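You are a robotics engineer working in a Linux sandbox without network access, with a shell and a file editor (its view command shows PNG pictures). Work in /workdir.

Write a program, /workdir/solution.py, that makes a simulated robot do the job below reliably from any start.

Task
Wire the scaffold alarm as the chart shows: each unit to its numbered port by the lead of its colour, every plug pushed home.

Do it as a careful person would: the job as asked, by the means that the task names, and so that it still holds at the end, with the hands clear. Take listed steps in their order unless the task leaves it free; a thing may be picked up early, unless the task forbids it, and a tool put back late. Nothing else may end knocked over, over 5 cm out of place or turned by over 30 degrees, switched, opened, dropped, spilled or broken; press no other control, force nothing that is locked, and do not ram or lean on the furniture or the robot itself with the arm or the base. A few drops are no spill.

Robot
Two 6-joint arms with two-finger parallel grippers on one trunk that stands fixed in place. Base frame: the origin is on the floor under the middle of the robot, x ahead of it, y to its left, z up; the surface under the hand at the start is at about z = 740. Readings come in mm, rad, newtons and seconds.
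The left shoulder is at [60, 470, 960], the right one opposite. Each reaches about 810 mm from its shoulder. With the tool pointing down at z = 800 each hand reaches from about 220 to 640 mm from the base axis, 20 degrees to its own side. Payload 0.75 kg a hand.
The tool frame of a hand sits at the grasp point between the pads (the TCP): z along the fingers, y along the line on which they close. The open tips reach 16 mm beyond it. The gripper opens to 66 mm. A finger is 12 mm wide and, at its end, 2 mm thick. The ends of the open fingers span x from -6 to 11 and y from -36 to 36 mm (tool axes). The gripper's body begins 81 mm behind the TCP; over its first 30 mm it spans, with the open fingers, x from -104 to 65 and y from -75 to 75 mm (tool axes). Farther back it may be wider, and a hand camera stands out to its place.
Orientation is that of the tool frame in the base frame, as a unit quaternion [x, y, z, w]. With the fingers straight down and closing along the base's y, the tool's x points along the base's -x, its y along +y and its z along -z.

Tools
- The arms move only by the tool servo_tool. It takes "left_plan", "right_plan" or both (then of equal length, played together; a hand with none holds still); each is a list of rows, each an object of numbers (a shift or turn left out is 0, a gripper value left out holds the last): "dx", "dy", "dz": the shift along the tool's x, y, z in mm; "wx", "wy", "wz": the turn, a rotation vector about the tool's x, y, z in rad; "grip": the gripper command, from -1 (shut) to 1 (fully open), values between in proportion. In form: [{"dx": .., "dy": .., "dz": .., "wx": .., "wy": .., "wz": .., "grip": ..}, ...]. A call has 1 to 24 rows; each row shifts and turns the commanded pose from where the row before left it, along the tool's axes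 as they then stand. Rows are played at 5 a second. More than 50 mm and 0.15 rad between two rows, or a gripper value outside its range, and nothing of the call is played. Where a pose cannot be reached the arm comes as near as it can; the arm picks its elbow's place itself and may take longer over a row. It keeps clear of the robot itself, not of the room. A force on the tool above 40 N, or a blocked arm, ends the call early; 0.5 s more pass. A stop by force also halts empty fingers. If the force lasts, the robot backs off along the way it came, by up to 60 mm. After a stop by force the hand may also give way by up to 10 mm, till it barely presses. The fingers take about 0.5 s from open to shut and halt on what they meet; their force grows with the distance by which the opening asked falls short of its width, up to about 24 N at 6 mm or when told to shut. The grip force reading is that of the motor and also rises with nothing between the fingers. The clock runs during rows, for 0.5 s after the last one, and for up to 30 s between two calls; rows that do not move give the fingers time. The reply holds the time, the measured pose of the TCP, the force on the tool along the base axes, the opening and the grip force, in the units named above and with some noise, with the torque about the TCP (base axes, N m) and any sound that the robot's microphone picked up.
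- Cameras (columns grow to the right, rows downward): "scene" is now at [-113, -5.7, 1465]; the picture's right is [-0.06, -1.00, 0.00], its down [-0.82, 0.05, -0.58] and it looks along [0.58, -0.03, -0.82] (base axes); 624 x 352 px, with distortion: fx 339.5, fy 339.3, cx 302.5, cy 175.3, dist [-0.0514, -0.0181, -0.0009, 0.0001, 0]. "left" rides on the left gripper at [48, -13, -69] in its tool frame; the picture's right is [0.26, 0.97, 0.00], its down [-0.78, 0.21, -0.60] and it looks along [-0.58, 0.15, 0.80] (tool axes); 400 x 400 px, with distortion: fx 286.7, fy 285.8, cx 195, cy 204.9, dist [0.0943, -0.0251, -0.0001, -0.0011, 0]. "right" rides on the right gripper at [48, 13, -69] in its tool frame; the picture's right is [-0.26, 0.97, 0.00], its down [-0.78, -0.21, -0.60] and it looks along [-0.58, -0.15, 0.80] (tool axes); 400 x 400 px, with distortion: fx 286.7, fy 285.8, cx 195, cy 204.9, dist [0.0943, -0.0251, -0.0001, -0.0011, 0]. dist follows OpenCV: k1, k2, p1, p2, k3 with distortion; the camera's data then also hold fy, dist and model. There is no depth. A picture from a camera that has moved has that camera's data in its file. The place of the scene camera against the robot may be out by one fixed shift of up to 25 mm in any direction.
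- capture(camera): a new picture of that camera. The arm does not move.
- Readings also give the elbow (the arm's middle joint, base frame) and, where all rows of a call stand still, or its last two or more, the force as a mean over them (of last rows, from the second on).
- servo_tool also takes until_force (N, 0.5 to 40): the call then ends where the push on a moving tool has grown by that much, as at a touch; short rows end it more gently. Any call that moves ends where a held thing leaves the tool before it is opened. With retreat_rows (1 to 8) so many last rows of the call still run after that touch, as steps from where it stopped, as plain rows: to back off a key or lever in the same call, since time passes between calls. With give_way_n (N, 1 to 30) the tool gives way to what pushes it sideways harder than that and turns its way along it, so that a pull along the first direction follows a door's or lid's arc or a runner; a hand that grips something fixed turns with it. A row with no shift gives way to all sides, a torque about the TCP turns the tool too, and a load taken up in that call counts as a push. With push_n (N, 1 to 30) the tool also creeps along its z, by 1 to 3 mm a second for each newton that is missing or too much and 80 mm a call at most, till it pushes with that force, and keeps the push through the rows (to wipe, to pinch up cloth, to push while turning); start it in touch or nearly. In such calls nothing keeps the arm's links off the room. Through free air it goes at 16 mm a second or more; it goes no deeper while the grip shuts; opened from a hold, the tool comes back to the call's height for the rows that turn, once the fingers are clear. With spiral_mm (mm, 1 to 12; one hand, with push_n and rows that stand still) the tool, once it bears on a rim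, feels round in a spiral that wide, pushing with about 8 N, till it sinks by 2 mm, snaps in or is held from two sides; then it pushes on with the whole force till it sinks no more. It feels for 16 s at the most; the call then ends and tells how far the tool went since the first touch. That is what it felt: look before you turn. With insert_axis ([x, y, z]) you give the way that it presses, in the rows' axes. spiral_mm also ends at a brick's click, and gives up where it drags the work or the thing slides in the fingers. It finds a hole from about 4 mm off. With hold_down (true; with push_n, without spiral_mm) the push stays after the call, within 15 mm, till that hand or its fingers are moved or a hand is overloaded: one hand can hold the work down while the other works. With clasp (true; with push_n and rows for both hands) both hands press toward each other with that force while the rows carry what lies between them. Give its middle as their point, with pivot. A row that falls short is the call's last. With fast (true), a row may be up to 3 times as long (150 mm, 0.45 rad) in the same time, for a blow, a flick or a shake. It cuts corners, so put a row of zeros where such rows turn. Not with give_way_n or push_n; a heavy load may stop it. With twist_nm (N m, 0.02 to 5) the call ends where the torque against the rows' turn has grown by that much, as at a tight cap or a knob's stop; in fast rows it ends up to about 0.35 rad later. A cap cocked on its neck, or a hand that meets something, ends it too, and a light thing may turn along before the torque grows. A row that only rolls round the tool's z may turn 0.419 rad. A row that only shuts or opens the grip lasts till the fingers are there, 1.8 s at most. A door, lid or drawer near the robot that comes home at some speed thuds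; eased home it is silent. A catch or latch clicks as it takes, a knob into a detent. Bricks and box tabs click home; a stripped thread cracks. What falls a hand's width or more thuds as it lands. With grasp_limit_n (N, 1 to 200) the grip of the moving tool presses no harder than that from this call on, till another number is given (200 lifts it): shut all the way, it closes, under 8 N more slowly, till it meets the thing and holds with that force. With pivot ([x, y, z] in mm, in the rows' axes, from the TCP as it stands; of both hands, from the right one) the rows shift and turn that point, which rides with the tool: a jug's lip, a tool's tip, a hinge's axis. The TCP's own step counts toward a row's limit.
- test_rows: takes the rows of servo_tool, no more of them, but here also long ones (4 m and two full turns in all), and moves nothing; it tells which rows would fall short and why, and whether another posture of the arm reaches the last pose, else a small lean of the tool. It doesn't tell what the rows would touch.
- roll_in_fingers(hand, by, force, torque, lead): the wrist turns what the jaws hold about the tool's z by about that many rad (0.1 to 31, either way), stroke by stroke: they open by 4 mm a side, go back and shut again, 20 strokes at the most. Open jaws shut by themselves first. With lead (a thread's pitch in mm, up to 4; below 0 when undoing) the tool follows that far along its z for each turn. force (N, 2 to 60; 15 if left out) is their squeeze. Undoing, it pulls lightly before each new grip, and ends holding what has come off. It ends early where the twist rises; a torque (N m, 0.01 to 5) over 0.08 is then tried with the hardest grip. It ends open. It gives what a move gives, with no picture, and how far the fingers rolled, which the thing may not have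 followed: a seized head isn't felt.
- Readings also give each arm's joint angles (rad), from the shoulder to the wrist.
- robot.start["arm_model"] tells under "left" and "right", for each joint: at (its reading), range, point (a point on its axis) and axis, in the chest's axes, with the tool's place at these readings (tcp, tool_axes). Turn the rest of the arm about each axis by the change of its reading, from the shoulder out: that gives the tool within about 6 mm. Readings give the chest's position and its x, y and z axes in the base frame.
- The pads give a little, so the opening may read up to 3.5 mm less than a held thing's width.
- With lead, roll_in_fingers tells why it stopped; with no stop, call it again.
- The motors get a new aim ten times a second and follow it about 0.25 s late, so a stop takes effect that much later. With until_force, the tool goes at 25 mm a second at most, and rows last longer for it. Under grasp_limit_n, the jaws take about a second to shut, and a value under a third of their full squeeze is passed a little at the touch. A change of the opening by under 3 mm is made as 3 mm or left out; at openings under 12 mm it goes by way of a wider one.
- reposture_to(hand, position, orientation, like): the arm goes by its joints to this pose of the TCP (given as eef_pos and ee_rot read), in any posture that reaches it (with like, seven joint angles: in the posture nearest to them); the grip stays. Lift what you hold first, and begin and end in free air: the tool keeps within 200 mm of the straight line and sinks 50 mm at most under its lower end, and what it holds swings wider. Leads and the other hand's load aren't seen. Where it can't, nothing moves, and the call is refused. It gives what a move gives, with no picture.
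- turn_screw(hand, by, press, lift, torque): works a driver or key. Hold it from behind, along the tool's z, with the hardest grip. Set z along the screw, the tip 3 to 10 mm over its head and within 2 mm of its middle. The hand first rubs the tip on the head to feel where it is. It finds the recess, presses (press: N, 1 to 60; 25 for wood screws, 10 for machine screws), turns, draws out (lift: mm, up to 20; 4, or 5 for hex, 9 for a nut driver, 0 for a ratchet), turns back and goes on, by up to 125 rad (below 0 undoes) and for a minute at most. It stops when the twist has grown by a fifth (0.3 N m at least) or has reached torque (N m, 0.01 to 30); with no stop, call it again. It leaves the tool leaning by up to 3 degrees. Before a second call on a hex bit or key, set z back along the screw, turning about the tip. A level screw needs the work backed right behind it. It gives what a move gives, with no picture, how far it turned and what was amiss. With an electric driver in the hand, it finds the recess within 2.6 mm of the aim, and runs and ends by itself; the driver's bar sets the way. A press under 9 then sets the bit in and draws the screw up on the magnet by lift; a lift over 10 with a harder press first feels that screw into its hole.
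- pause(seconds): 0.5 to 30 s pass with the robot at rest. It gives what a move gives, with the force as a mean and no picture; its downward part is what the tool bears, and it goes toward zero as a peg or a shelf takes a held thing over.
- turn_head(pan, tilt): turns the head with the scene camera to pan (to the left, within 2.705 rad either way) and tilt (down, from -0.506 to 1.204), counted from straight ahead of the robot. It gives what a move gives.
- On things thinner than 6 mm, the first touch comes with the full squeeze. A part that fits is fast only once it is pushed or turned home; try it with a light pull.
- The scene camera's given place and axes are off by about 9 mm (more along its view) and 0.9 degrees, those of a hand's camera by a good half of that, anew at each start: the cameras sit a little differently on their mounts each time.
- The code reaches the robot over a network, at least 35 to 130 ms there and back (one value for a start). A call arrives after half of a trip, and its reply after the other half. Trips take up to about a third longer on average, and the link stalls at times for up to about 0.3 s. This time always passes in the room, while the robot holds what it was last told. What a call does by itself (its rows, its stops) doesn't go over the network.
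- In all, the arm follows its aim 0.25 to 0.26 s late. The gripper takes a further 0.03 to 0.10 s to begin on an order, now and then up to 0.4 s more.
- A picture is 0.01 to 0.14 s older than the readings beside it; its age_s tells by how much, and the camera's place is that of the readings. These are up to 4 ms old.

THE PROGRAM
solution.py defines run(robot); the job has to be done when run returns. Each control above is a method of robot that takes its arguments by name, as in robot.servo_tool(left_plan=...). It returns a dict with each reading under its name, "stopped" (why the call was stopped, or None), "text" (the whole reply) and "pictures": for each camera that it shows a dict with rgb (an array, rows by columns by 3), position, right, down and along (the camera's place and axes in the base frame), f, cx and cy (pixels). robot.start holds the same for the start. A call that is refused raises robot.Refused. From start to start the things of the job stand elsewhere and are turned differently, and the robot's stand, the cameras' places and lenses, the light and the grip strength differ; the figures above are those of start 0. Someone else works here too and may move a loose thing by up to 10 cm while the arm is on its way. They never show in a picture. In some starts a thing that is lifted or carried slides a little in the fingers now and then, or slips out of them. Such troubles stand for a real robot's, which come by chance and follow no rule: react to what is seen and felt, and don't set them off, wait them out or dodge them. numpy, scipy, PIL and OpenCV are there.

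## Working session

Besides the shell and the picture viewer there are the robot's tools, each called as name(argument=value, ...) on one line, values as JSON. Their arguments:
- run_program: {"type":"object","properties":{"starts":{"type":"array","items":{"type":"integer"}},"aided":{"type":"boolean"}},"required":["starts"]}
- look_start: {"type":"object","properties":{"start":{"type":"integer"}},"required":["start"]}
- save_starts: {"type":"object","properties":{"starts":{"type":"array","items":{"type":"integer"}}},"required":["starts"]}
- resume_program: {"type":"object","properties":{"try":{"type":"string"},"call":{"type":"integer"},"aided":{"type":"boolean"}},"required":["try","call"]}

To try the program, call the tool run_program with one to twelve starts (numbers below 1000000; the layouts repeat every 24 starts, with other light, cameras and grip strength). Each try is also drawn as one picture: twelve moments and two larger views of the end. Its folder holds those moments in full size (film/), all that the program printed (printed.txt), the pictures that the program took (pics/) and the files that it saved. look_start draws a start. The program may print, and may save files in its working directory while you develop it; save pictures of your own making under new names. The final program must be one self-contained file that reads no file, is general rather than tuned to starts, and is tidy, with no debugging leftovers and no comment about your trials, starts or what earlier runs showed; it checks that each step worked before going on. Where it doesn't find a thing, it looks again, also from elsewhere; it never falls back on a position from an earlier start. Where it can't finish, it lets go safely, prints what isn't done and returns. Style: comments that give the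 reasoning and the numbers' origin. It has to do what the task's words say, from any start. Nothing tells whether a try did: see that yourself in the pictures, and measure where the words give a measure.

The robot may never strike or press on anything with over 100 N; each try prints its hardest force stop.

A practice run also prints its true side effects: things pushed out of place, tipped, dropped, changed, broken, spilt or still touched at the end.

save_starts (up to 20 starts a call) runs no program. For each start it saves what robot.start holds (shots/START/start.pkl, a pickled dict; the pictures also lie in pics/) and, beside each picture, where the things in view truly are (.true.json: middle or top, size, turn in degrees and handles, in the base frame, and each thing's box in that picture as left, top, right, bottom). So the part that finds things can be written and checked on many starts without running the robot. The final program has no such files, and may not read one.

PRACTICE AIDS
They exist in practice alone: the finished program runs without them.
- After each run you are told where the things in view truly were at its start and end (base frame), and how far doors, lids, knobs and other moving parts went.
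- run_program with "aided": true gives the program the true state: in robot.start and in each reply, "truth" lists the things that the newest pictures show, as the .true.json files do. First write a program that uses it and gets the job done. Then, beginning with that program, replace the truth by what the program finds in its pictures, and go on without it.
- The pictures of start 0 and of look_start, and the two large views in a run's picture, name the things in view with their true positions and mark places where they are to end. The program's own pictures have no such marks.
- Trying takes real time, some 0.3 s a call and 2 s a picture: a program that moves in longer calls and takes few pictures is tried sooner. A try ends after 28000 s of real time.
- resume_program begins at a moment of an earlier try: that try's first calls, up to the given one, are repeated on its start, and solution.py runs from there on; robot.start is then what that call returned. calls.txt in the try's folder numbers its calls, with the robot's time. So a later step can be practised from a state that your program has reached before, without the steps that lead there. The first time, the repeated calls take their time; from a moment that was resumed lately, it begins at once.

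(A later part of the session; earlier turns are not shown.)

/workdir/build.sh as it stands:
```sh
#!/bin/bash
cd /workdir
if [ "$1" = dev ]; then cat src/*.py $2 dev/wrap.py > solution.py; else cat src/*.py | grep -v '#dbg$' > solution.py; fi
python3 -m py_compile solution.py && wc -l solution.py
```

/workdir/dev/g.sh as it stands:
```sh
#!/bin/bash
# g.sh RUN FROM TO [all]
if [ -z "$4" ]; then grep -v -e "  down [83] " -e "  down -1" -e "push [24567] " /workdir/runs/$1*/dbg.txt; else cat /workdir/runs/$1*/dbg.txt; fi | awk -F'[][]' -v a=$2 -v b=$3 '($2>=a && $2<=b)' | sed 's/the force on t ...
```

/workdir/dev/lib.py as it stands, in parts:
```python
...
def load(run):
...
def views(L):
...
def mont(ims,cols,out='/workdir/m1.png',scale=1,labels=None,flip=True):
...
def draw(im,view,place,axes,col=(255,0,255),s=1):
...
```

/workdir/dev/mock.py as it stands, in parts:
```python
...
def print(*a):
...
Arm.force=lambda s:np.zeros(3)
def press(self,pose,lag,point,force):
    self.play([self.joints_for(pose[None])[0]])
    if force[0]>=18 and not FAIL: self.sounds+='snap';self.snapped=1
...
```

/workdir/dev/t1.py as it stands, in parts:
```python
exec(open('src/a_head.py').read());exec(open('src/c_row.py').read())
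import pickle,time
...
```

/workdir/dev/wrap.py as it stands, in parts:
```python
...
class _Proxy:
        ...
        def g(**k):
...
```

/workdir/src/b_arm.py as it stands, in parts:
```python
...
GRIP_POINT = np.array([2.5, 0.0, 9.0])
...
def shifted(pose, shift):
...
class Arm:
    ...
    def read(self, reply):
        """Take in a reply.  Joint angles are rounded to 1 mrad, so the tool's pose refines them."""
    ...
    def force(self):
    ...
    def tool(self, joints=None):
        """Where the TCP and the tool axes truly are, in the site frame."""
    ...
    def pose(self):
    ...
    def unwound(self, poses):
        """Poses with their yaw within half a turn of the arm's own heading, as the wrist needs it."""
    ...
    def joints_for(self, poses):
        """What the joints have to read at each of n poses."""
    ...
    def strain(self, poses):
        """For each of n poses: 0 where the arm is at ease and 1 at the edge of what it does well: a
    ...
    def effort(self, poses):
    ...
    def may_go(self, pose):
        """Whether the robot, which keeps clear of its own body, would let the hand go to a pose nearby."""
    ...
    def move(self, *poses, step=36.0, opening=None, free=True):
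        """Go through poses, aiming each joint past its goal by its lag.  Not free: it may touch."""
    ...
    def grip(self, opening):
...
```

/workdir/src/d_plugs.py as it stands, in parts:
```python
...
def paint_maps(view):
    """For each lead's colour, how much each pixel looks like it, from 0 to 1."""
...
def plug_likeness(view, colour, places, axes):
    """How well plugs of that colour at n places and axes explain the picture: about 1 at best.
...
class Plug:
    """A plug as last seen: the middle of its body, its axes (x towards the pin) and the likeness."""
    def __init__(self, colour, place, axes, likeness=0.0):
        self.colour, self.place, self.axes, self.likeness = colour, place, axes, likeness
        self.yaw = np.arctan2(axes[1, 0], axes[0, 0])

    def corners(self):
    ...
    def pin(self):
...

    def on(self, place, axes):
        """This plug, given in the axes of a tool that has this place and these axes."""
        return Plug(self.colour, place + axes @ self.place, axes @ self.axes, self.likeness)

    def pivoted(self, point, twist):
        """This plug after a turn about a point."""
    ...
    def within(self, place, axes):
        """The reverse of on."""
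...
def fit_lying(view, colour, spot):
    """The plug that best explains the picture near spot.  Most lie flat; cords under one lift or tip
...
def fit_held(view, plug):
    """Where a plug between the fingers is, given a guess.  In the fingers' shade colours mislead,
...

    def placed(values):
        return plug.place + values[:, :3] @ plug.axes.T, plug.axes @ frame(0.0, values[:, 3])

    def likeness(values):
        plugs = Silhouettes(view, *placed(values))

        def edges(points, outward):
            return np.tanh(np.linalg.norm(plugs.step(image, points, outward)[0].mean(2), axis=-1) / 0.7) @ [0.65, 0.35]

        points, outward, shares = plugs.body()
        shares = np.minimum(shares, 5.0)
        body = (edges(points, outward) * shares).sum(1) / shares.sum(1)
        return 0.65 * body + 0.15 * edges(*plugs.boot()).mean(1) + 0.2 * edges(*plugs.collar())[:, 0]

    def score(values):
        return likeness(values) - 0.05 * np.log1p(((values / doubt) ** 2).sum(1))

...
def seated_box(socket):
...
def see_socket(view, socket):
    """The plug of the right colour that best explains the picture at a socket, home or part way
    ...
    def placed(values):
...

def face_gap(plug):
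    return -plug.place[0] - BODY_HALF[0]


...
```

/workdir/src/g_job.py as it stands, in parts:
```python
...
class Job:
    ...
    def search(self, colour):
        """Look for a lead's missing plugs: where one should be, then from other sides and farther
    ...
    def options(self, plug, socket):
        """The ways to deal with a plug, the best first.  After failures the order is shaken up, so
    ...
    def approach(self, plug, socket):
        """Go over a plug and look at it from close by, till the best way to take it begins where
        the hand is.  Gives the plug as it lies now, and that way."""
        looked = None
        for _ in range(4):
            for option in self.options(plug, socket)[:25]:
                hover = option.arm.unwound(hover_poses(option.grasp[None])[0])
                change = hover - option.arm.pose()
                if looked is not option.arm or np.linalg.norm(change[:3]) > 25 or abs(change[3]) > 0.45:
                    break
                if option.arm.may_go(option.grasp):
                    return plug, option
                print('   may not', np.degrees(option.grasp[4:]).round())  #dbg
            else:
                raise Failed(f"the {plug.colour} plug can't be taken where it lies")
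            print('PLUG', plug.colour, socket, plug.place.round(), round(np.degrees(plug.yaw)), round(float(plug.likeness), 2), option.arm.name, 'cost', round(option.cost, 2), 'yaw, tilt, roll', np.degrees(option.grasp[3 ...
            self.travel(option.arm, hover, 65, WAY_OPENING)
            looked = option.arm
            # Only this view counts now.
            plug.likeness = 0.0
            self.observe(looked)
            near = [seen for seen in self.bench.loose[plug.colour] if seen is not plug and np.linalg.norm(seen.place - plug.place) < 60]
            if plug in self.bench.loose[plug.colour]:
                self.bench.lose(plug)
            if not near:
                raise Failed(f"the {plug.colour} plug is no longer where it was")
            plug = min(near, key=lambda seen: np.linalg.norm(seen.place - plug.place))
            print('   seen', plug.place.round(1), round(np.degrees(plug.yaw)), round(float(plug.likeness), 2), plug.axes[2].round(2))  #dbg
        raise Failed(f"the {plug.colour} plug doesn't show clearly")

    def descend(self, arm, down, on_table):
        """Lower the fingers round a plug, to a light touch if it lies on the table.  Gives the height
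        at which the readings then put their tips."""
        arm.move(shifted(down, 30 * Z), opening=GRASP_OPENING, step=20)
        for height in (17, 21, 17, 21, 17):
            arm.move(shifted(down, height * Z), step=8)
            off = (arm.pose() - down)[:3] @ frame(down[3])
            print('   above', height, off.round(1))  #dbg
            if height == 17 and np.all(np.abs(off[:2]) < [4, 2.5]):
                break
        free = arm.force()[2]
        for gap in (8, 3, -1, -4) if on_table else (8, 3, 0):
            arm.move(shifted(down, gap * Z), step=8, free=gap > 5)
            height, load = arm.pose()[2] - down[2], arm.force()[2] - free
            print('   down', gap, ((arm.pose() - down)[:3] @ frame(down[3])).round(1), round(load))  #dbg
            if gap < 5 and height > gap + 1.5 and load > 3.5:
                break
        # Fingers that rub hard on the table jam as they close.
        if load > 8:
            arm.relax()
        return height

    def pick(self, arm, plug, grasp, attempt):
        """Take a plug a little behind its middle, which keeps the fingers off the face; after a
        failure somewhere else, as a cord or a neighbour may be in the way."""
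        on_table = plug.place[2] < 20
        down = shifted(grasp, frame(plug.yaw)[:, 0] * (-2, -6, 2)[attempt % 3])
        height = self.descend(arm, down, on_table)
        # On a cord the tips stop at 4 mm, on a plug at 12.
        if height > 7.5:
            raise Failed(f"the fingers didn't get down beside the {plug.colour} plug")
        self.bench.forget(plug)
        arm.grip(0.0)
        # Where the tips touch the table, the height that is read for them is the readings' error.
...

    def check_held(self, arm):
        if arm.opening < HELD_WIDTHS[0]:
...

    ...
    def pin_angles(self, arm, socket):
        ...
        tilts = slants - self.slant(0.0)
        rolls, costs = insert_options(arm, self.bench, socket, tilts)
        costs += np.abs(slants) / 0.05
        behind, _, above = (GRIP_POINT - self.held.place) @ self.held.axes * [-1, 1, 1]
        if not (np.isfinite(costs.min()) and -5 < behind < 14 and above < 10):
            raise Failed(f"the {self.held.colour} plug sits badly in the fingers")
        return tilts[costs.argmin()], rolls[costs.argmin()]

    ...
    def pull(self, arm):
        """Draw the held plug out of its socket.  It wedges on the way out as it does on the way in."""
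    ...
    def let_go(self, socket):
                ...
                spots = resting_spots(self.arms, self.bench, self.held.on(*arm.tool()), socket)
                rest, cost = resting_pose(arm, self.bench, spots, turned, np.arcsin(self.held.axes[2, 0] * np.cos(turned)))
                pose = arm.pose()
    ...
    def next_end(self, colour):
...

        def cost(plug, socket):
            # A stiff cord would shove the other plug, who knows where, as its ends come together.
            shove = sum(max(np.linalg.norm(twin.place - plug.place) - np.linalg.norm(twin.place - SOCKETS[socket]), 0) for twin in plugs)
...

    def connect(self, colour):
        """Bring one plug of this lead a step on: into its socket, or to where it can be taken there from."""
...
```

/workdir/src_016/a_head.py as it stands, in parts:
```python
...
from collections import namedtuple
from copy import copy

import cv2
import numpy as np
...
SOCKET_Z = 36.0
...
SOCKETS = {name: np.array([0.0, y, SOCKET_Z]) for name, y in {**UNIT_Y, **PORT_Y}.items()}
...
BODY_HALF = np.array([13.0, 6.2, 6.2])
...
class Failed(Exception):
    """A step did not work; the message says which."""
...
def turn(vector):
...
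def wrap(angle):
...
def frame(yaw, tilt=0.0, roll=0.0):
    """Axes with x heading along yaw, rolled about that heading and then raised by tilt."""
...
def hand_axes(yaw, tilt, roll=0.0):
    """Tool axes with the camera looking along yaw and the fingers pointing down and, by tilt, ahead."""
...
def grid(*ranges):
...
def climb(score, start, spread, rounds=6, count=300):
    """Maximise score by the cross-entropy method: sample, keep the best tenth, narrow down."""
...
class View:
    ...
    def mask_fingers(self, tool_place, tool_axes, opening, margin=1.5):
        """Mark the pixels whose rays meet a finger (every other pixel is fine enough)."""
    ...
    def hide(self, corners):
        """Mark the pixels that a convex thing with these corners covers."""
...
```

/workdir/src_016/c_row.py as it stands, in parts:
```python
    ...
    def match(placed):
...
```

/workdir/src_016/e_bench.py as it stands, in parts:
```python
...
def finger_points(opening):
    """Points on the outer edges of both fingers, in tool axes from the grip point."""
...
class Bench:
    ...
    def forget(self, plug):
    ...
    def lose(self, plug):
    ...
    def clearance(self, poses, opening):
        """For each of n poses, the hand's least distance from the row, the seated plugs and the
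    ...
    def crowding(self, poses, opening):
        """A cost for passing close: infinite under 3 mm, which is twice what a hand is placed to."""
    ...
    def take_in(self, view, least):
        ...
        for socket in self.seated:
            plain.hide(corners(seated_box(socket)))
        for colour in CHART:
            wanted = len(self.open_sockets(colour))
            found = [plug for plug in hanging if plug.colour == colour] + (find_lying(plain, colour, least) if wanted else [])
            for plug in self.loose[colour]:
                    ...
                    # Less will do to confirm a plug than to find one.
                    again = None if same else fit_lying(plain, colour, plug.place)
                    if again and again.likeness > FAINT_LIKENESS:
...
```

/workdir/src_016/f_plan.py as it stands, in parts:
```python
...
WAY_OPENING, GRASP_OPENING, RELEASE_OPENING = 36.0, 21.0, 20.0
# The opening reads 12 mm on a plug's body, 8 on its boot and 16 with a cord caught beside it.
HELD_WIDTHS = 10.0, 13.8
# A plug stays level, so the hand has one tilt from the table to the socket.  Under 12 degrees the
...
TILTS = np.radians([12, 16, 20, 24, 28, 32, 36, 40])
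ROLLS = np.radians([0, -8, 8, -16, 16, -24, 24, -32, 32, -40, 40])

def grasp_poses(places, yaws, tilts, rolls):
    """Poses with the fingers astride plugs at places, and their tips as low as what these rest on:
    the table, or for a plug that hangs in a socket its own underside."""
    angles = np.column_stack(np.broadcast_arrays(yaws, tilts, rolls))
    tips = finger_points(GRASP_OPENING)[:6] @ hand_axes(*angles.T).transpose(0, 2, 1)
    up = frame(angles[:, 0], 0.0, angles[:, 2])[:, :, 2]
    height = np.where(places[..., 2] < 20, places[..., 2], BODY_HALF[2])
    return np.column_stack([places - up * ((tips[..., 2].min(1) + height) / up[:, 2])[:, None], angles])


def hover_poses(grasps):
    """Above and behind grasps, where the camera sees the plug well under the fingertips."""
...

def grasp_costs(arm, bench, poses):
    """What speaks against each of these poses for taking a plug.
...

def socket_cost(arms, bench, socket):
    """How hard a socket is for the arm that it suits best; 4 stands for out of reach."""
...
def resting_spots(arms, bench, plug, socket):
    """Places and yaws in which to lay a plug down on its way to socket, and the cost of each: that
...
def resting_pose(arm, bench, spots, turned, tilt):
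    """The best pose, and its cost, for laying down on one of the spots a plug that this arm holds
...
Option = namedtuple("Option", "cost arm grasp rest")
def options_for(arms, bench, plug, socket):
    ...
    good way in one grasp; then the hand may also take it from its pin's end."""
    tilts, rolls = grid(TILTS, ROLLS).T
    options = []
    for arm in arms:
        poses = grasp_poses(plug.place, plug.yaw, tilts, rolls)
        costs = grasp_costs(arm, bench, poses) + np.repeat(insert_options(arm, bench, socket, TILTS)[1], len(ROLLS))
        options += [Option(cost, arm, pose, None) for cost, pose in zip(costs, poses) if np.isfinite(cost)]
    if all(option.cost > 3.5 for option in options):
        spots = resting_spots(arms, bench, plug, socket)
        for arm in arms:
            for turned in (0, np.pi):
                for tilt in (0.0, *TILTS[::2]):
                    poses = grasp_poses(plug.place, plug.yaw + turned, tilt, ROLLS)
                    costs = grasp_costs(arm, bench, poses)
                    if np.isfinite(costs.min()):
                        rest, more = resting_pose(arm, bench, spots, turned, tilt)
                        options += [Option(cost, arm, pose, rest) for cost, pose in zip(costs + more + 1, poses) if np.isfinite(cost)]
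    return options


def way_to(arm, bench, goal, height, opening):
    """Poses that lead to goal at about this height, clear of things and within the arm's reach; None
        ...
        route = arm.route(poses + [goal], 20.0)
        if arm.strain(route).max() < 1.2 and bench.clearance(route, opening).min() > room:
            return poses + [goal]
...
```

View /workdir/m1.png

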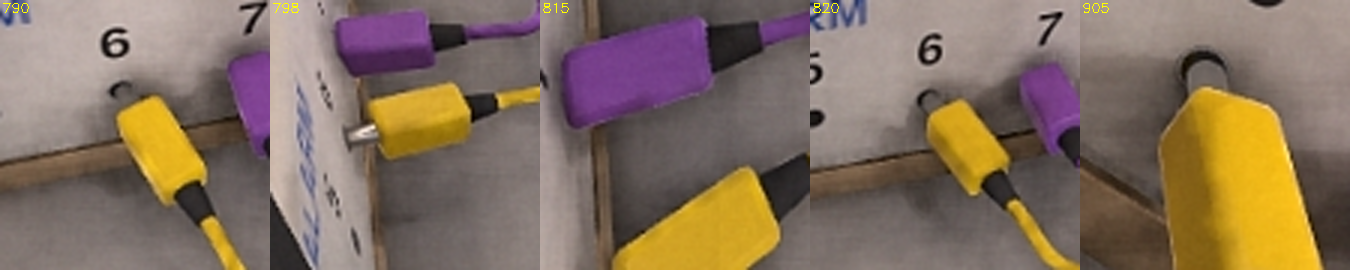

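```bash
cd /workdir && python3 - <<'E'
def sub(f,a,b):
    s=open(f).read()
    assert s.count(a)==1,(f,a,s.count(a))
    open(f,'w').write(s.replace(a,b))
def between(f,a,b,new):
    s=open(f).read();i=s.index(a);j=s.index(b,i)
    open(f,'w').write(s[:i]+new+s[j:])
f='src/d_plugs.py'
sub(f,'''        self.yaw = np.arctan2(axes[1, 0], axes[0, 0])
''','''        self.yaw, self.pitch = np.arctan2(axes[1, 0], axes[0, 0]), np.arcsin(np.clip(axes[2, 0], -1, 1))
        # The body is square, so its roll repeats every quarter turn.
        self.roll = wrap(4 * np.arctan2(axes[2, 1], axes[2, 2])) / 4
''')
sub(f,'''    def on(self, place, axes):''','''    def hangs(self):
        """Whether it has its pin in a socket."""
        return self.pin()[0] > -2 and abs(self.pin()[2] - SOCKET_Z) < 6

    def on(self, place, axes):''')
between(f,'    def placed(values):\n        return SOCKETS[socket] + values','def face_gap','''    def placed(values):
        # The farther out it hangs, the more it can sway and droop about the socket's mouth.
        sway = values[:, 4:] * np.clip(-values[:, :1] / 6 - 0.4, 0, 1)
        axes = frame(sway[:, 0], sway[:, 1]) @ frame(0.0, 0.0, values[:, 3])
        return SOCKETS[socket] + values[:, :3] * [0, 1, 1] + axes[:, :, 0] * (values[:, :1] - BODY_HALF[0]), axes

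    def score(values):
        return plug_likeness(view, colour, *placed(values)) - values ** 2 @ [0, 0.01, 0.01, 0, 0.3, 0.3] - 0.003 * np.abs(values[:, 0])

    rolls = np.arange(-0.75, 0.8, 0.15)
    tries = np.vstack([grid(np.arange(-8, 2, 1.0), [-1, 0, 1], [0], rolls, [0], [0]), grid([-8, -6], [0], [0], rolls, [-0.25, 0, 0.25], [0, 0.25])])
    places, axes = placed(climb(score, tries[score(tries).argmax()], [1, 0.7, 0.7, 0.12, 0.1, 0.1], 6, 150)[0][None])
    return Plug(colour, places[0], axes[0], plug_likeness(view, colour, places, axes)[0])


''')
f='src/e_bench.py'
sub(f,'''            plain.hide(corners(seated_box(socket)))
''','''            plain.hide(corners(seated_box(socket)))
        for plug in hanging:
            plain.hide(plug.corners())
''')
sub(f,"again = None if same else fit_lying(plain, colour, plug.place)","again = None if same or plug.hangs() else fit_lying(plain, colour, plug.place)")

f='src/f_plan.py'
sub(f,'''

def grasp_poses(places, yaws, tilts, rolls):
    """Poses with the fingers astride plugs at places, and their tips as low as what these rest on:
    the table, or for a plug that hangs in a socket its own underside."""
    angles = np.column_stack(np.broadcast_arrays(yaws, tilts, rolls))
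    tips = finger_points(GRASP_OPENING)[:6] @ hand_axes(*angles.T).transpose(0, 2, 1)
    up = frame(angles[:, 0], 0.0, angles[:, 2])[:, :, 2]
    height = np.where(places[..., 2] < 20, places[..., 2], BODY_HALF[2])
    return np.column_stack([places - up * ((tips[..., 2].min(1) + height) / up[:, 2])[:, None], angles])
''','''# The hand may be turned against a plug by this much: closing squares the plug up.
SKEWS = np.radians([0, -14, 14, -27, 27])


def grasp_opening(skew):
    """Across a skewed plug the fingers' own width takes up room."""
    return GRASP_OPENING + 22 * abs(np.sin(skew))


def grasp_poses(places, yaws, tilts, rolls, opening=GRASP_OPENING, floor=0.0):
    """Poses with the fingers astride plugs at places, and their tips at the height of floor."""
    angles = np.column_stack(np.broadcast_arrays(yaws, tilts, rolls))
    tips = finger_points(opening)[:6] @ hand_axes(*angles.T).transpose(0, 2, 1)
    up = frame(angles[:, 0], 0.0, angles[:, 2])[:, :, 2]
    return np.column_stack([places - up * ((tips[..., 2].min(1) + places[..., 2] - floor) / up[:, 2])[:, None], angles])
''')
between(f,'def grasp_costs','def socket_cost','''def grasp_costs(arm, bench, poses, opening=GRASP_OPENING):
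    """What speaks against each of these poses for taking a plug."""
    costs = arm.effort(poses) + 0.3 * arm.effort(hover_poses(poses)) + ((poses[:, 4] - 0.4) / 0.6) ** 2
    able = np.isfinite(costs)
    costs[able] += bench.crowding(poses[able], opening)
    return costs


def grasps_of(arm, bench, plug, turned, tilt):
    """The costs and poses for taking a plug, turned by 0 or pi against the hand, so that it is level
    when the hand has this tilt.  A rolled or skewed hand gets past the row, the robot's plate and
    the wrist's stop, but holds less surely."""
    floor, own_roll = (plug.place[2] - BODY_HALF[2], plug.roll) if plug.hangs() else (0.0, 0.0)
    found = []
    for skew in SKEWS[:1] if plug.hangs() else SKEWS:
        rolls, opening = ROLLS[:5] if skew else ROLLS, grasp_opening(skew)
        poses = grasp_poses(plug.place, plug.yaw + turned + skew, tilt + perch(plug) * np.cos(turned), rolls + own_roll, opening, floor)
        costs = grasp_costs(arm, bench, poses, opening) + (rolls / 0.3) ** 2 + (skew / 0.36) ** 2
        found += [(cost, pose) for cost, pose in zip(costs, poses) if np.isfinite(cost)]
    return found


def perch(plug):
    """The pitch of a plug that rests on cords, less what the fingers will press out of it."""
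    return 0.7 * plug.pitch * (plug.place[2] > 9)


def insert_options(arm, bench, socket, tilts, place=GRIP_POINT):
    """For each tilt, the best roll about the plug's axis for pushing it into socket, and its cost.
    The plug's middle is at this place in tool axes."""
    tilt, roll = grid(tilts, np.radians(np.arange(-48, 49, 6))).T
    home = np.column_stack([SOCKETS[socket] - X * BODY_HALF[0] - hand_axes(0.0, tilt, roll) @ (place - GRIP_POINT), 0 * tilt, tilt, roll])
    # Under a push, the commanded pose lies some 25 mm beyond the true one.
    costs = np.max([arm.effort(shifted(home, X * along)) for along in (-35, 0, 12)], axis=0) + (roll / 0.9) ** 2
    able = np.isfinite(costs)
    costs[able] += bench.crowding(home[able], RELEASE_OPENING)
    costs = costs.reshape(len(tilts), -1)
    return roll[costs.argmin(1)], costs.min(1)


''')
between(f,'    tilts, rolls = grid(TILTS, ROLLS).T\n    options = []','def way_to','''    options = []
    for arm in arms:
        for tilt, more in zip(TILTS, insert_options(arm, bench, socket, TILTS)[1]):
            if np.isfinite(more):
                options += [Option(cost + more, arm, pose, None) for cost, pose in grasps_of(arm, bench, plug, 0.0, tilt)]
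    if all(option.cost > 3.5 for option in options):
        spots = resting_spots(arms, bench, plug, socket)
        for arm, turned, tilt in product(arms, (0.0, np.pi), (0.0, *TILTS[::2])):
            grasps = grasps_of(arm, bench, plug, turned, tilt)
            rest, more = resting_pose(arm, bench, spots, turned, tilt) if grasps else (None, np.inf)
            if np.isfinite(more):
                options += [Option(cost + more + 1.5, arm, pose, rest) for cost, pose in grasps]
    return options


''')
sub(f,'''        if arm.strain(route).max() < 1.2 and bench.clearance(route, opening).min() > room:''','''        smooth = np.abs(np.diff(arm.joints_for(route), axis=0)).max() < 0.6
        if smooth and arm.strain(route).max() < 1.2 and bench.clearance(route, opening).min() > room:''')
sub('src/a_head.py','from copy import copy\n','from copy import copy\nfrom itertools import product\n')

f='src/g_job.py'
between(f,'            for option in self.options(plug, socket)[:25]:',"            print('PLUG'",'''            for option in self.options(plug, socket)[:40]:
                hover = option.arm.unwound(hover_poses(option.grasp[None])[0])
                change = hover - option.arm.pose()
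                if looked is not option.arm or np.linalg.norm(change[:3]) > 25 or abs(change[3]) > 0.45:
                    if way_to(option.arm, self.bench, hover, 65, max(option.arm.opening, WAY_OPENING)):
                        break
                elif option.arm.may_go(option.grasp):
                    return plug, option
                print('   may not', np.degrees(option.grasp[3:]).round())  #dbg
            else:
                self.bench.lose(plug)
                raise Failed(f"the {plug.colour} plug can't be taken where it lies")
''')
between(f,'    def descend(','        for height in (17','''    def descend(self, arm, down, opening, on_table):
        """Lower the fingers round a plug, to a light touch if it lies on the table.  Gives the height
        at which the readings then put their tips."""
        arm.move(shifted(down, 30 * Z), opening=opening, step=20)
''')
between(f,'        on_table = plug.place[2] < 20','    def check_held','''        on_table, opening = not plug.hangs(), grasp_opening(grasp[3] - plug.yaw)
        down = shifted(grasp, frame(plug.yaw)[:, 0] * (-2, -6, 2)[attempt % 3])
        height = self.descend(arm, down, opening, on_table)
        # On a cord the tips stop at 4 mm, on a plug at 12.
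        if height > max(7.5, on_table * (plug.place[2] - 3)):
            raise Failed(f"the fingers didn't get down beside the {plug.colour} plug")
        arm.grip(0.0)
        if arm.opening < 7:
            self.bench.phantoms.append(plug)
        # Where the tips touch the table, the height that is read for them is the readings' error.
        error = height if on_table and abs(height) < 3 else 0.0
        print('   width', arm.opening, 'F', arm.force().round())  #dbg
        if arm.opening > HELD_WIDTHS[1] and abs(grasp[5]) < 0.35:
            # A cord beside the plug is caught too: close again above it.
            arm.grip(opening)
            arm.move(shifted(down, 12 * Z), step=8, free=False)
            arm.move(shifted(down, (5 + error) * Z), step=8, free=False)
            arm.grip(0.0)
            print('   width', arm.opening, 'F', arm.force().round())  #dbg
        if not HELD_WIDTHS[0] < arm.opening < HELD_WIDTHS[2]:
            self.bench.lose(plug)
            raise Failed(f"the fingers didn't close on the {plug.colour} plug")
        self.bench.forget(plug)
        # Closing has centred the plug between the fingers and squared it up with them.
        turned = np.pi * (np.cos(plug.yaw - grasp[3]) < 0)
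        place = Plug(plug.colour, plug.place + error * Z, plug.axes).within(*arm.tool()).place * [1, 0, 1]
        self.held = Plug(plug.colour, place, hand_axes(0.0, arm.pose()[4]).T @ frame(turned, perch(plug)))
        if not on_table:
            self.pull(arm)
            arm.move(shifted(arm.pose(), -12 * X), step=8, free=False)
        elif arm.opening > HELD_WIDTHS[1]:
            # Held across its corners, it may roll square once it is off the table.
            arm.move(shifted(arm.pose(), 10 * Z), step=8, free=False)
            print('   lifted', arm.opening)  #dbg

''')
sub(f,'''        rolls, costs = insert_options(arm, self.bench, socket, tilts)
''','''        rolls, costs = insert_options(arm, self.bench, socket, tilts, self.held.place)
''')
sub(f,"and -5 < behind < 14 and above < 10):","and behind < 14 and above < 10 and arm.opening < HELD_WIDTHS[1]):")
sub(f,"turned, np.arcsin(self.held.axes[2, 0] * np.cos(turned)))","turned, np.clip(self.held.pitch * np.cos(turned), 0, 0.6))")
between(f,'        def cost(plug, socket):\n            # A stiff','    def connect','''        ends = list(zip(plugs, sockets))
        costs = [min([option.cost for option in self.options(*end)], default=50) for end in ends]

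        def cost(index):
            # A stiff cord shoves the other plug, who knows where, as its ends come together; that is
            # the worse, the harder that one is to take as it is.
            (plug, socket), (twin, _) = ends[index], ends[index - 1]
            shove = max(np.linalg.norm(twin.place - plug.place) - np.linalg.norm(twin.place - SOCKETS[socket]), 0)
            return self.failures[socket] + costs[index] + shove / 100 * (1 + min(costs[index - 1], 4))

        return ends[min(range(len(ends)), key=cost)]

''')
sub('src/f_plan.py','''# The opening reads 12 mm on a plug's body, 8 on its boot and 16 with a cord caught beside it.
HELD_WIDTHS = 10.0, 13.8''','''# The opening reads 8 mm on a plug's boot, 12 on its body, and up to 16 across its corners or with a
# cord caught beside it.  These limits lie between.
HELD_WIDTHS = 10.0, 13.8, 17.0''')
E
python3 - <<'E'
exec(open('/workdir/dev/lib.py').read())
L=load('016_start162');V=views(L)
for v in V:
    if v.meta['call']>=786:
        v.paint=paint_maps(v);p=see_socket(v,'port 6')
        if p: print(v.meta['call'],p.place.round(1),np.degrees([p.yaw,p.pitch,p.roll]).round(),round(float(p.likeness),2),p.hangs())
E
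sed -i 's/def press(self,pose,lag,point,force):/def press(self,pose,lag,point,force):\n    force=force[0]/' dev/mock.py; time python3 dev/mock.py 42 | cut -c1-150 | tail -22
```

```text
790 [-20.7 -60.1  34.7] [16.  4.  9.] 0.88 True
798 [-20.9 -57.1  35.7] [ 8.  2. -4.] 0.95 True
820 [-20.8 -59.5  34.2] [14.  5. 11.] 0.88 True
834 [-20.9 -57.5  35.3] [ 9.  2. -4.] 0.95 True
856 [-21.1 -59.6  34.4] [14.  5.  4.] 0.88 True
876 [-20.6 -60.   32.6] [ 18.   9. -20.] 0.93 True
888 [-20.1 -59.4  32.2] [15. 11. 24.] 0.92 True
905 [-22.1 -58.7  33.2] [12.  5. -8.] 0.78 True
907 [-20.8 -59.6  35.3] [14.  3. 12.] 0.9 True
911 [-20.1 -59.7  31.9] [ 16.  11. -15.] 0.91 True
913 [-20.5 -60.4  32.3] [18. 10. -8.] 0.92 True
START 42 16 [449.45 -97.64 737.14   0.01]
PLUG orange port 2 [-53.  40.   7.] -93 0.86 left cost 0.94 yaw, tilt, roll [-93.  20.   8.] rest None
PLUG orange BEACON [-34. 404.   6.] 88 0.9 left cost 1.01 yaw, tilt, roll [88. 16. -8.] rest None
PLUG purple port 7 [-36. -57.   6.] 86 0.9 right cost 1.36 yaw, tilt, roll [86. 20. -8.] rest None
PLUG purple CAMERA [ -66. -421.    6.] -95 0.9 right cost 1.19 yaw, tilt, roll [-95.  28.   8.] rest None
PLUG red BATTERY [-121.  428.    7.] 92 0.9 left cost 0.44 yaw, tilt, roll [92. 24.  0.] rest None
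PLUG red port 1 [-111.   64.    6.] -89 0.9 left cost 0.24 yaw, tilt, roll [-89.  20.   0.] rest None
PLUG black LAMP [-133. -361.    8.] -88 0.9 right cost 0.69 yaw, tilt, roll [-88.  24.   0.] rest None
PLUG black port 8 [-165.   -4.    8.] 95 0.9 right cost 0.57 yaw, tilt, roll [95. 24.  8.] rest None
PLUG green port 4 [-159.  -68.    8.] 93 0.9 right cost 0.48 yaw, tilt, roll [93. 24.  8.] rest None
PLUG green MOTION [-148. -431.    7.] -89 0.9 right cost 0.4 yaw, tilt, roll [-89.  28.   0.] rest None
PLUG white port 3 [-199.  119.    7.] -95 0.9 left cost 1.14 yaw, tilt, roll [-95.  24.  -8.] rest None
PLUG white SIREN [-181.  482.    6.] 89 0.9 left cost 0.25 yaw, tilt, roll [89. 24.  0.] rest None
PLUG blue port 5 [-229.   22.    6.] -98 0.9 right cost 2.32 yaw, tilt, roll [-98.  24. -24.] rest None
PLUG blue KEYPAD [-171.  381.    6.] 82 0.9 left cost 0.16 yaw, tilt, roll [82. 24.  0.] rest None
PLUG yellow port 6 [-207.  -45.    7.] 90 0.9 right cost 1.22 yaw, tilt, roll [90. 24. 16.] rest None
PLUG yellow GATE [-210. -414.    7.] -94 0.9 right cost 1.37 yaw, tilt, roll [-108.   36.   -8.] rest None
left set() rows 3216 10.628597259521484
real	0m54.996s
user	0m54.193s
sys	0m0.393s
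```

```bash
cd /workdir; grep -n -e swept -e PLUG runs/016_start145/dbg.txt | head -2 | cut -c1-60; cat > dev/x3.py <<'E'
_g=grasps_of
def grasps_of(arm,bench,plug,turned,tilt):
    return [(c-3*abs(np.sin(p[3]-plug.yaw))/0.454,p) for c,p in _g(arm,bench,plug,turned,tilt)]
E
python3 dev/snap.py 016_start145 $(grep swept runs/016_start145/dbg.txt | sed 's/^\[\([0-9]*\)\].*/\1/') "$(cat dev/x3.py)" | tail -1; grep swept runs/016_start145/dbg.txt | cut -c1-10
```

```text
4:[49] swept {'red': [([-122.0, 43.0], -90, 0.86), ([-123.0,
5:[49] PLUG purple port 7 [-31. -70.   6.] 88 0.87 right cos
[49] cpu 17 pics 22
[49] swept
```

resume_program(try="016_start145", call=49)

```text
start 145: the program ran to its end; ended at 1436 s after 719 calls; force stops 8, the hardest at 40 N; side effects: none; picture: runs/020_start145/film.png
truly, at the start (base frame, mm): red lead middle [428.0, 275.0, 743.0]; red plug middle [428.0, 456.0, 746.0], turned -44.0 degrees; red plug middle [427.0, 93.0, 746.0], turned -42.0 degrees; white lead middle [324.0, 248.0, 743.0]; white plug middle [314.0, 429.0, 746.0], turned -41.0 degrees; white plug middle [335.0, 66.0, 746.0], turned -45.0 degrees; orange lead middle [502.0, 241.0, 743.0]; orange plug middle [511.0, 423.0, 746.0], turned -48.0 degrees; orange plug middle [493.0, 60.0, 746.0], turned -48.0 degrees; blue lead middle [386.0, 303.0, 743.0]; blue plug middle [395.0, 484.0, 746.0], turned -47.0 degrees; blue plug middle [378.0, 121.0, 746.0], turned -49.0 degrees; green lead middle [393.0, -181.0, 743.0]; green plug middle [399.0, 1.0, 746.0], turned -47.0 degrees; green plug middle [387.0, -363.0, 746.0], turned -50.0 degrees; purple lead middle [521.0, -203.0, 743.0]
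truly, at the end (base frame, mm): red lead middle [466.0, 297.0, 758.0]; red plug middle [537.0, 435.0, 776.0], turned 92.0 degrees; red plug middle [537.0, 176.0, 776.0], turned -91.0 degrees; white lead middle [465.0, 234.0, 766.0]; white plug middle [537.0, 370.0, 776.0], turned 91.0 degrees; white plug middle [536.0, 104.0, 775.0], turned 175.0 degrees; orange lead middle [452.0, 231.0, 758.0]; orange plug middle [537.0, 305.0, 776.0], turned 89.0 degrees; orange plug middle [537.0, 140.0, 776.0], turned 102.0 degrees; blue lead middle [452.0, 131.0, 763.0]; blue plug middle [537.0, 240.0, 776.0], turned 92.0 degrees; blue plug middle [537.0, 32.0, 776.0], turned 90.0 degrees; green lead middle [459.0, -55.0, 767.0]; green plug middle [537.0, 68.0, 776.0], turned -86.0 degrees; green plug middle [537.0, -140.0, 776.0], turned -123.0 degrees; purple lead middle [474.0, -164.0, 765.0]
[197] Trying again: the black plug didn't go into port 8
[269] Trying again: the fingers didn't close on the black plug
[568] Trying again: the black plug can't be taken where it lies
[574] Trying again: the black plug is no longer where it was
[581] Trying again: the black plug is no longer where it was
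[598] Trying again: the black plug is no longer where it was
[617] Trying again: the black plug is no longer where it was
[647] Trying again: the black plug is no longer where it was
[668] Trying again: the black plug is no longer where it was
[681] Trying again: the black plug is no longer where it was
[686] Trying again: the black plug is no longer where it was
[700] Trying again: the black plug is no longer where it was
[705] Trying again: the black plug is no longer where it was
[719] Not done: black into port 8
[719] cpu 152 pics 133
```

```bash
cd /workdir; cat > dev/t27.py <<'E'
# one line per plug attempt: t27.py RUNPREFIX
import re,glob,sys,numpy as np
def nums(s): return [float(x) for x in re.findall(r'-?\d+\.?\d*',s)]
for d in sorted(glob.glob(f'runs/{sys.argv[1]}*')):
    print(d);out='';F=[]
    for line in open(d+'/dbg.txt'):
        n=line.split(']')[0][1:];b=re.findall(r'\[(.*?)\]',line)
        if 'PLUG' in line:
            m=re.search(r'PLUG (\w+) ([A-Z]+|port \d) \[(.*?)\] (-?\d+) \S+ (left|right) cost (\S+)',line);g=nums(b[2]);p=nums(m[3])
            if 'w' in out.split('|')[-1]: print(out)
            out=f'{n:>4} {m[1][:3]} {m[2][:7]:7s} {m[5][0]} ({p[0]:.0f},{p[1]:.0f},{p[2]:.0f}) {m[4]} c{float(m[6]):.1f} s{(g[0]-int(m[4])+180)%360-180:.0f} t{g[1]:.0f} r{g[2]:.0f}{"" if "rest None" in line else " STAGE"} |'
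        elif '  width' in line: out+=f' w{nums(line)[1]}'
        elif '  lifted' in line: out+=f' lift{nums(line)[1]}'
        elif '  held' in line: g=nums(b[2]);p=nums(b[1]);out+=f" held({p[0]:.0f},{p[2]:.0f},{re.search(r'pitch (-?\d+)',line)[1]}) g({g[0]:.0f},{g[2]:.0f})";F=[]
        elif '  near' in line and 'slant' in line and nums(line)[-1]: out+=f' slant{nums(line)[-1]:.0f}'
        elif '  work' in line: F.append((nums(line)[1],'snap' in line,'stopped' in line))
        elif m:=re.search(r'  (home|jammed|missed) ',line): out+=f' {m[1][:4]}@{([f for f,s,_ in F if s] or [max(f for f,_,_ in F)])[0]:.0f}'+'!'*sum(x[2] for x in F)
        elif 'put down' in line: out+=' put'+b[1]
        elif re.match(r'\[\d+\] [A-Z][a-z]',line): print(out);out='';print('    ',line.strip()[:110])
    print(out)
E
python3 dev/t27.py 020
```

```text
runs/020_start145
   0 pur port 7  r (-31,-70,6) 88 c-0.0 s-27 t28 r-8 | w12.1 held(2,0,0) g(-3,4) home@18
  26 pur CAMERA  r (-40,-372,6) -66 c-1.1 s27 t24 r0 | w11.9 held(2,-1,-2) g(-3,1) miss@7 held(0,-0,0) g(-4,2) home@18
  58 ora port 2  l (-56,10,7) -94 c-0.9 s27 t24 r0 | w12.0 held(1,0,0) g(-1,2) home@22
  87 ora BEACON  l (-45,346,7) 56 c-0.8 s-27 t20 r0 | w11.9 held(2,2,2) g(-3,3) home@22
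 112 bla port 8  r (-95,-86,6) 94 c-0.8 s-27 t20 r0 | w12.0 held(-0,1,3) g(-2,3) miss@7 held(-0,0,1) g(-2,3) jamm@29!!!! held(1,-0,-1) g(-3,2) jamm@35 held(-4,-2,-2) g(2,4) jamm@35!!!!
     [197] Trying again: the black plug didn't go into port 8
 201 red port 1  l (-122,43,6) -90 c-1.0 s-27 t24 r0 | w12.0 held(0,-0,-1) g(-2,2) home@18
 230 red BATTERY l (-119,396,6) 85 c-0.8 s27 t24 r0 | w12.0 held(2,1,1) g(-5,2) home@18
 260 bla LAMP    r (-77,-401,6) -44 c-1.0 s-27 t24 r0 | w5.6
     [269] Trying again: the fingers didn't close on the black plug
 271 gre port 4  l (-156,-68,7) 72 c0.4 s-27 t20 r-16 | w12.1 held(3,1,0) g(-6,6) home@22
 300 gre MOTION  r (-172,-263,6) -93 c-1.1 s27 t24 r0 | w12.0 held(1,-0,-1) g(-4,2) home@18
 325 blu port 5  l (-172,71,7) -98 c-0.6 s-27 t32 r0 | w12.1 held(-1,-0,0) g(-0,2) home@22
 355 blu KEYPAD  l (-153,257,7) 87 c-1.1 s-27 t24 r0 | w12.0 held(-1,0,0) g(-1,2) home@22
 381 yel GATE    r (-199,-449,7) -93 c-0.8 s-27 t20 r0 | w12.0 held(0,0,1) g(-2,2) home@18
 414 yel port 6  r (-193,-63,7) 89 c-0.3 s27 t36 r0 | w12.0 held(0,-0,0) g(-2,3) home@18
 441 whi SIREN   l (-236,379,7) 93 c-0.9 s27 t24 r0 | w12.0 held(3,3,2) g(-5,1) home@22
 470 whi port 3  l (-211,55,9) -98 c-1.1 s-27 t24 r0 | w12.0 held(0,1,2) g(-2,-0) home@18
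 500 bla LAMP    r (-149,-90,7) 66 c-0.9 s27 t24 r0 | w12.0 held(-2,-2,-2) g(-3,1) miss@7 held(0,-1,-1) g(-3,2) home@22
     [568] Trying again: the black plug can't be taken where it lies
 570 bla port 8  r (70,-473,7) -48 c2.4 s153 t12 r-8 STAGE |
     [574] Trying again: the black plug is no longer where it was
 578 bla port 8  r (-79,-657,10) 71 c-0.9 s-27 t15 r0 |
     [581] Trying again: the black plug is no longer where it was
 595 bla port 8  r (-106,-654,20) 68 c-0.5 s-27 t4 r0 |
     [598] Trying again: the black plug is no longer where it was
 614 bla port 8  r (-80,-265,6) -83 c-0.9 s27 t20 r0 |
     [617] Trying again: the black plug is no longer where it was
 645 bla port 8  r (-80,-308,7) -84 c-0.7 s27 t20 r8 |
     [647] Trying again: the black plug is no longer where it was
 665 bla port 8  r (-116,-655,13) 85 c-0.6 s-27 t4 r0 |
     [668] Trying again: the black plug is no longer where it was
 679 bla port 8  r (-169,-745,6) -106 c-0.7 s-14 t20 r0 |
     [681] Trying again: the black plug is no longer where it was
 683 bla port 8  r (-161,-663,25) 73 c-0.8 s27 t27 r0 |
     [686] Trying again: the black plug is no longer where it was
 698 bla port 8  r (-180,-745,7) -96 c-0.7 s-27 t32 r0 |
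     [700] Trying again: the black plug is no longer where it was
 702 bla port 8  r (-170,-667,7) 93 c-1.0 s-27 t28 r0 |
     [705] Trying again: the black plug is no longer where it was

     [719] Not done: black into port 8
```

```bash
cd /workdir; dev/g.sh 020 122 200 all | grep -v -e "work 0 " -e "work 3 " -e "work 12 " | cut -c1-90 | head -60; cat > dev/t30.py <<'E'
# raw hand views in a call range: t30.py RUN FROM TO [scale] [cols]
exec(open('dev/lib.py').read())
L=load(sys.argv[1]);a,b=int(sys.argv[2]),int(sys.argv[3]);M=[m for m in L['views'] if a<=m['call']<=b][:12]
mont([255*(L['calls'][m['call']-1][2]['pictures'][m['arm']]['rgb']/255.)**0.8 for m in M],int(sys.argv[5]) if len(sys.argv)>5 else 4,scale=float(sys.argv[4]) if len(sys.argv)>4 else 0.9,labels=[m['call'] for m in M])
E
python3 dev/t30.py 020 112 200
```

```text
[122]    down -4 [ 0.  -0.4  0.6] 5
[123]    width 12.0 F [-6. -8.  9.]
[126]    held 12.0 pin [-0.   0.   1.1] pitch 3 0.48 grip [-1.7 -0.   2.7]
[129]    near (0, 0) [-2.1 -0.1 -0.8] slant 0
[132]    work 7 0 [   1.3 -125.4   32.5] [-26. -14.   3.]  
[133]    missed [17. 12.]
[135]    held 11.9 pin [-0.1  0.5  0.4] pitch 1 0.45 grip [-1.5 -0.5  2.7]
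[138]    near (0, 2) [-2.   0.2  1.7] slant 0
[141]    work 7 0 [   1.4 -125.    34.7] [-19.  -9.   1.]  
[143]    work 18 0 [   1.6 -124.9   34.4] [2. 2. 6.]  stopped
[144]    work 22 7 [   2.3 -124.6   32.8] [2. 1. 4.]  stopped
[145]    work 24 11 [   2.9 -124.3   31.9] [-0. -0.  4.]  stopped
[146]    work 29 11 [   3.1 -124.2   31.4] [-1.  0.  5.]  stopped
[147]    work 29 14 [   4.6 -123.9   28.4] [-32.  -1.  -3.]  
[148]    jammed [16. 12.]
[149]    work -8 0 [  -8.2 -115.1   25.2] [ 2.  2. -1.]  
[157]    held 11.9 pin [ 1.1 -0.9 -0.4] pitch -1 0.44 grip [-2.7  0.4  2.5]
[160]    near (0, 2) [-3.  -0.2 -0.6] slant 0
[163]    near (0, 2) [-2.6 -0.1  0.5] slant 0
[166]    work 7 0 [   3.3 -126.7   37.1] [-22. -13.   4.]  
[168]    work 18 0 [   3.8 -126.5   36.8] [-29.  -5.   4.]  
[169]    work 22 7 [   6.1 -126.1   33. ] [-31.  -4.  -0.]  
[170]    work 24 11 [   7.3 -126.3   31.2] [-39. -10.  -2.]  
[171]    work 29 11 [   9.3 -126.2   30.1] [-24.   3.  -4.]  
[172]    work 29 14 [  11.5 -126.9   31.2] [-15.  11.  -2.]  
[173]    work 35 11 [  14.2 -127.5   32.3] [-31.  -1.  -6.]  
[174]    jammed [17. 12.]
[175]    work -8 0 [   4.6 -120.2   28.9] [10.  8.  1.]  
[176]    work -15 7 [  -9.4 -111.5   23.9] [7. 4. 1.]  
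[179]    held 11.9 pin [-4.5  0.1 -1.6] pitch -2 0.35 grip [1.8 0.3 3.5]
[182]    near (0, -2) [-3.   0.2 -1.7] slant 0
[185]    work 7 0 [  10.6 -132.6   36. ] [-17. -11.   3.]  
[187]    work 18 0 [  11.  -132.5   35.5] [-34. -17.   4.]  
[188]    work 22 7 [  11.1 -131.    33.2] [4. 4. 1.]  stopped
[189]    work 24 11 [  11.8 -132.3   27.8] [3. 3. 3.]  stopped
[190]    work 29 11 [  12.1 -132.5   27.6] [-28.   1.   2.]  
[191]    work 29 14 [  12.1 -131.2   27.3] [2. 3. 2.]  stopped
[192]    work 35 11 [  12.2 -130.8   27.2] [3. 3. 2.]  stopped
[193]    jammed [19. 12.]
[194]    work -8 0 [   5.5 -128.2   24. ] [15.  8.  3.]  
[195]    work -15 7 [  -8.2 -118.3   23.7] [6. 2. 2.]  
[197] Trying again: the black plug didn't go into port 8
[199]    put down [-122. -125.   20.]
```

View /workdir/m1.png

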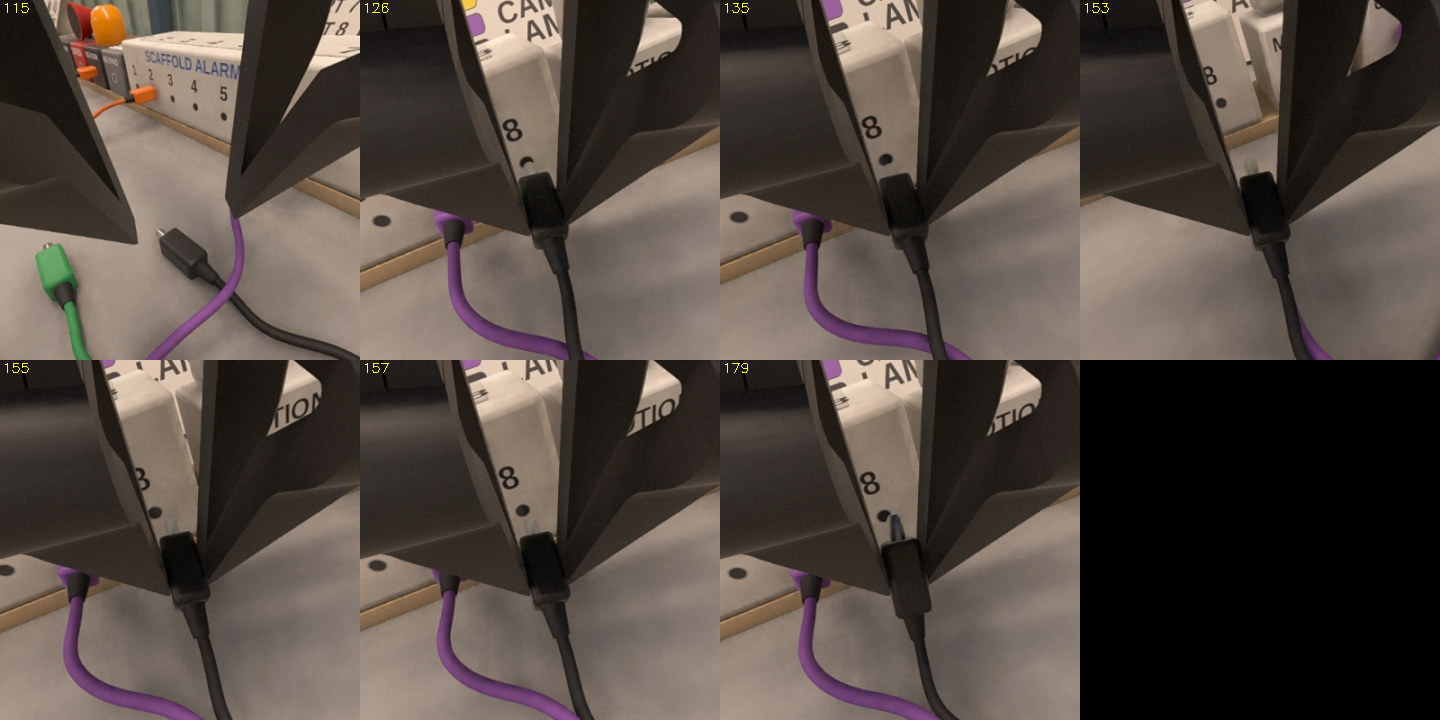

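```bash
cd /workdir && grep -h "  held" runs/016*/dbg.txt | awk '{for(i=1;i<=NF;i++) if($i=="grip") print $(i-1)}' | sort | uniq -c | awk '{printf "%s:%s ",$2,$1}'; echo; cat > dev/t31.py <<'E'
exec(open('dev/lib.py').read())
L=load('020');V=views(L);ims=[];lab=[]
for v in V:
    m=v.meta
    if m['call'] in (126,135,157,179):
        v.mask_fingers(*m['tool'],m['opening'],0.0)
        g=Plug('black',*L['views'][[x['call'] for x in L['views']].index(126)]['guess'])
        for pitch in (0.3,0.5,0.7):
            p=fit_held(v,g.pivoted(GRIP_POINT,-pitch*g.axes[:,1]).on(*m['tool']));h=p.within(*m['tool'])
            print(m['call'],pitch,round(np.degrees(np.arcsin(h.axes[:,0]@g.axes[:,2]))),((GRIP_POINT-h.place)@h.axes).round(1),((h.pin()-g.pin())@g.axes).round(1),round(float(p.likeness),2))
            if pitch==0.5:
                im=cv2.resize(np.clip(v.rgb,0,255).astype(np.uint8),None,fx=3,fy=3,interpolation=cv2.INTER_CUBIC);im=(255*(im/255.)**0.55).astype(np.uint8);raw=im.copy()
                draw(im,v,p.place,p.axes,(0,255,255),3);ims+=[raw[280:740,460:760],im[280:740,460:760]];lab+=[m['call'],'']
mont(ims,8,scale=0.65,labels=lab)
E
python3 dev/t31.py
```

```text
0.4:2 0.44:2 0.47:1 0.5:2 0.53:2 0.55:3 0.57:1 0.58:1 0.59:1 0.6:3 0.61:9 0.62:5 0.63:2 0.64:2 0.65:3 0.66:3 0.67:5 0.68:1 0.69:4 0.7:4 0.71:2 0.72:5 0.73:4 0.74:2 0.76:4 0.77:1 0.78:12 0.79:6 0.8:7 0.81:7 0.82:1 0.83:3 0.84:1 0.85:2 0.87:2 
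126 0.3 14 [-1.6  0.1  4.1] [ 0.1 -0.1  4.2] 0.54
126 0.5 22 [-1.6  0.4  6.1] [ 0.3 -0.4  5.7] 0.57
126 0.7 42 [1.7 0.6 2.8] [-6.7 -0.6 13.9] 0.46
135 0.3 18 [-1.3  0.2  5.3] [ 0.  -0.2  4.5] 0.49
135 0.5 28 [2.1 0.2 2.9] [-4.9 -0.2  9.4] 0.43
135 0.7 42 [2.3 0.5 2.6] [-7.3 -0.5 13.7] 0.46
157 0.3 19 [-0.1  0.1  3.4] [-1.8 -0.1  6.6] 0.5
157 0.5 29 [0.7 0.2 3.6] [-3.4 -0.2  9.6] 0.56
157 0.7 39 [1.6 0.2 3.4] [-5.8 -0.2 12.7] 0.52
179 0.3 40 [4.5 0.2 4.9] [-7.2 -0.2  9.9] 0.51
179 0.5 40 [4.6 0.1 4.4] [-7.6 -0.1 10.3] 0.51
179 0.7 50 [5.  0.2 2.6] [-10.8  -0.2  13.8] 0.53
```

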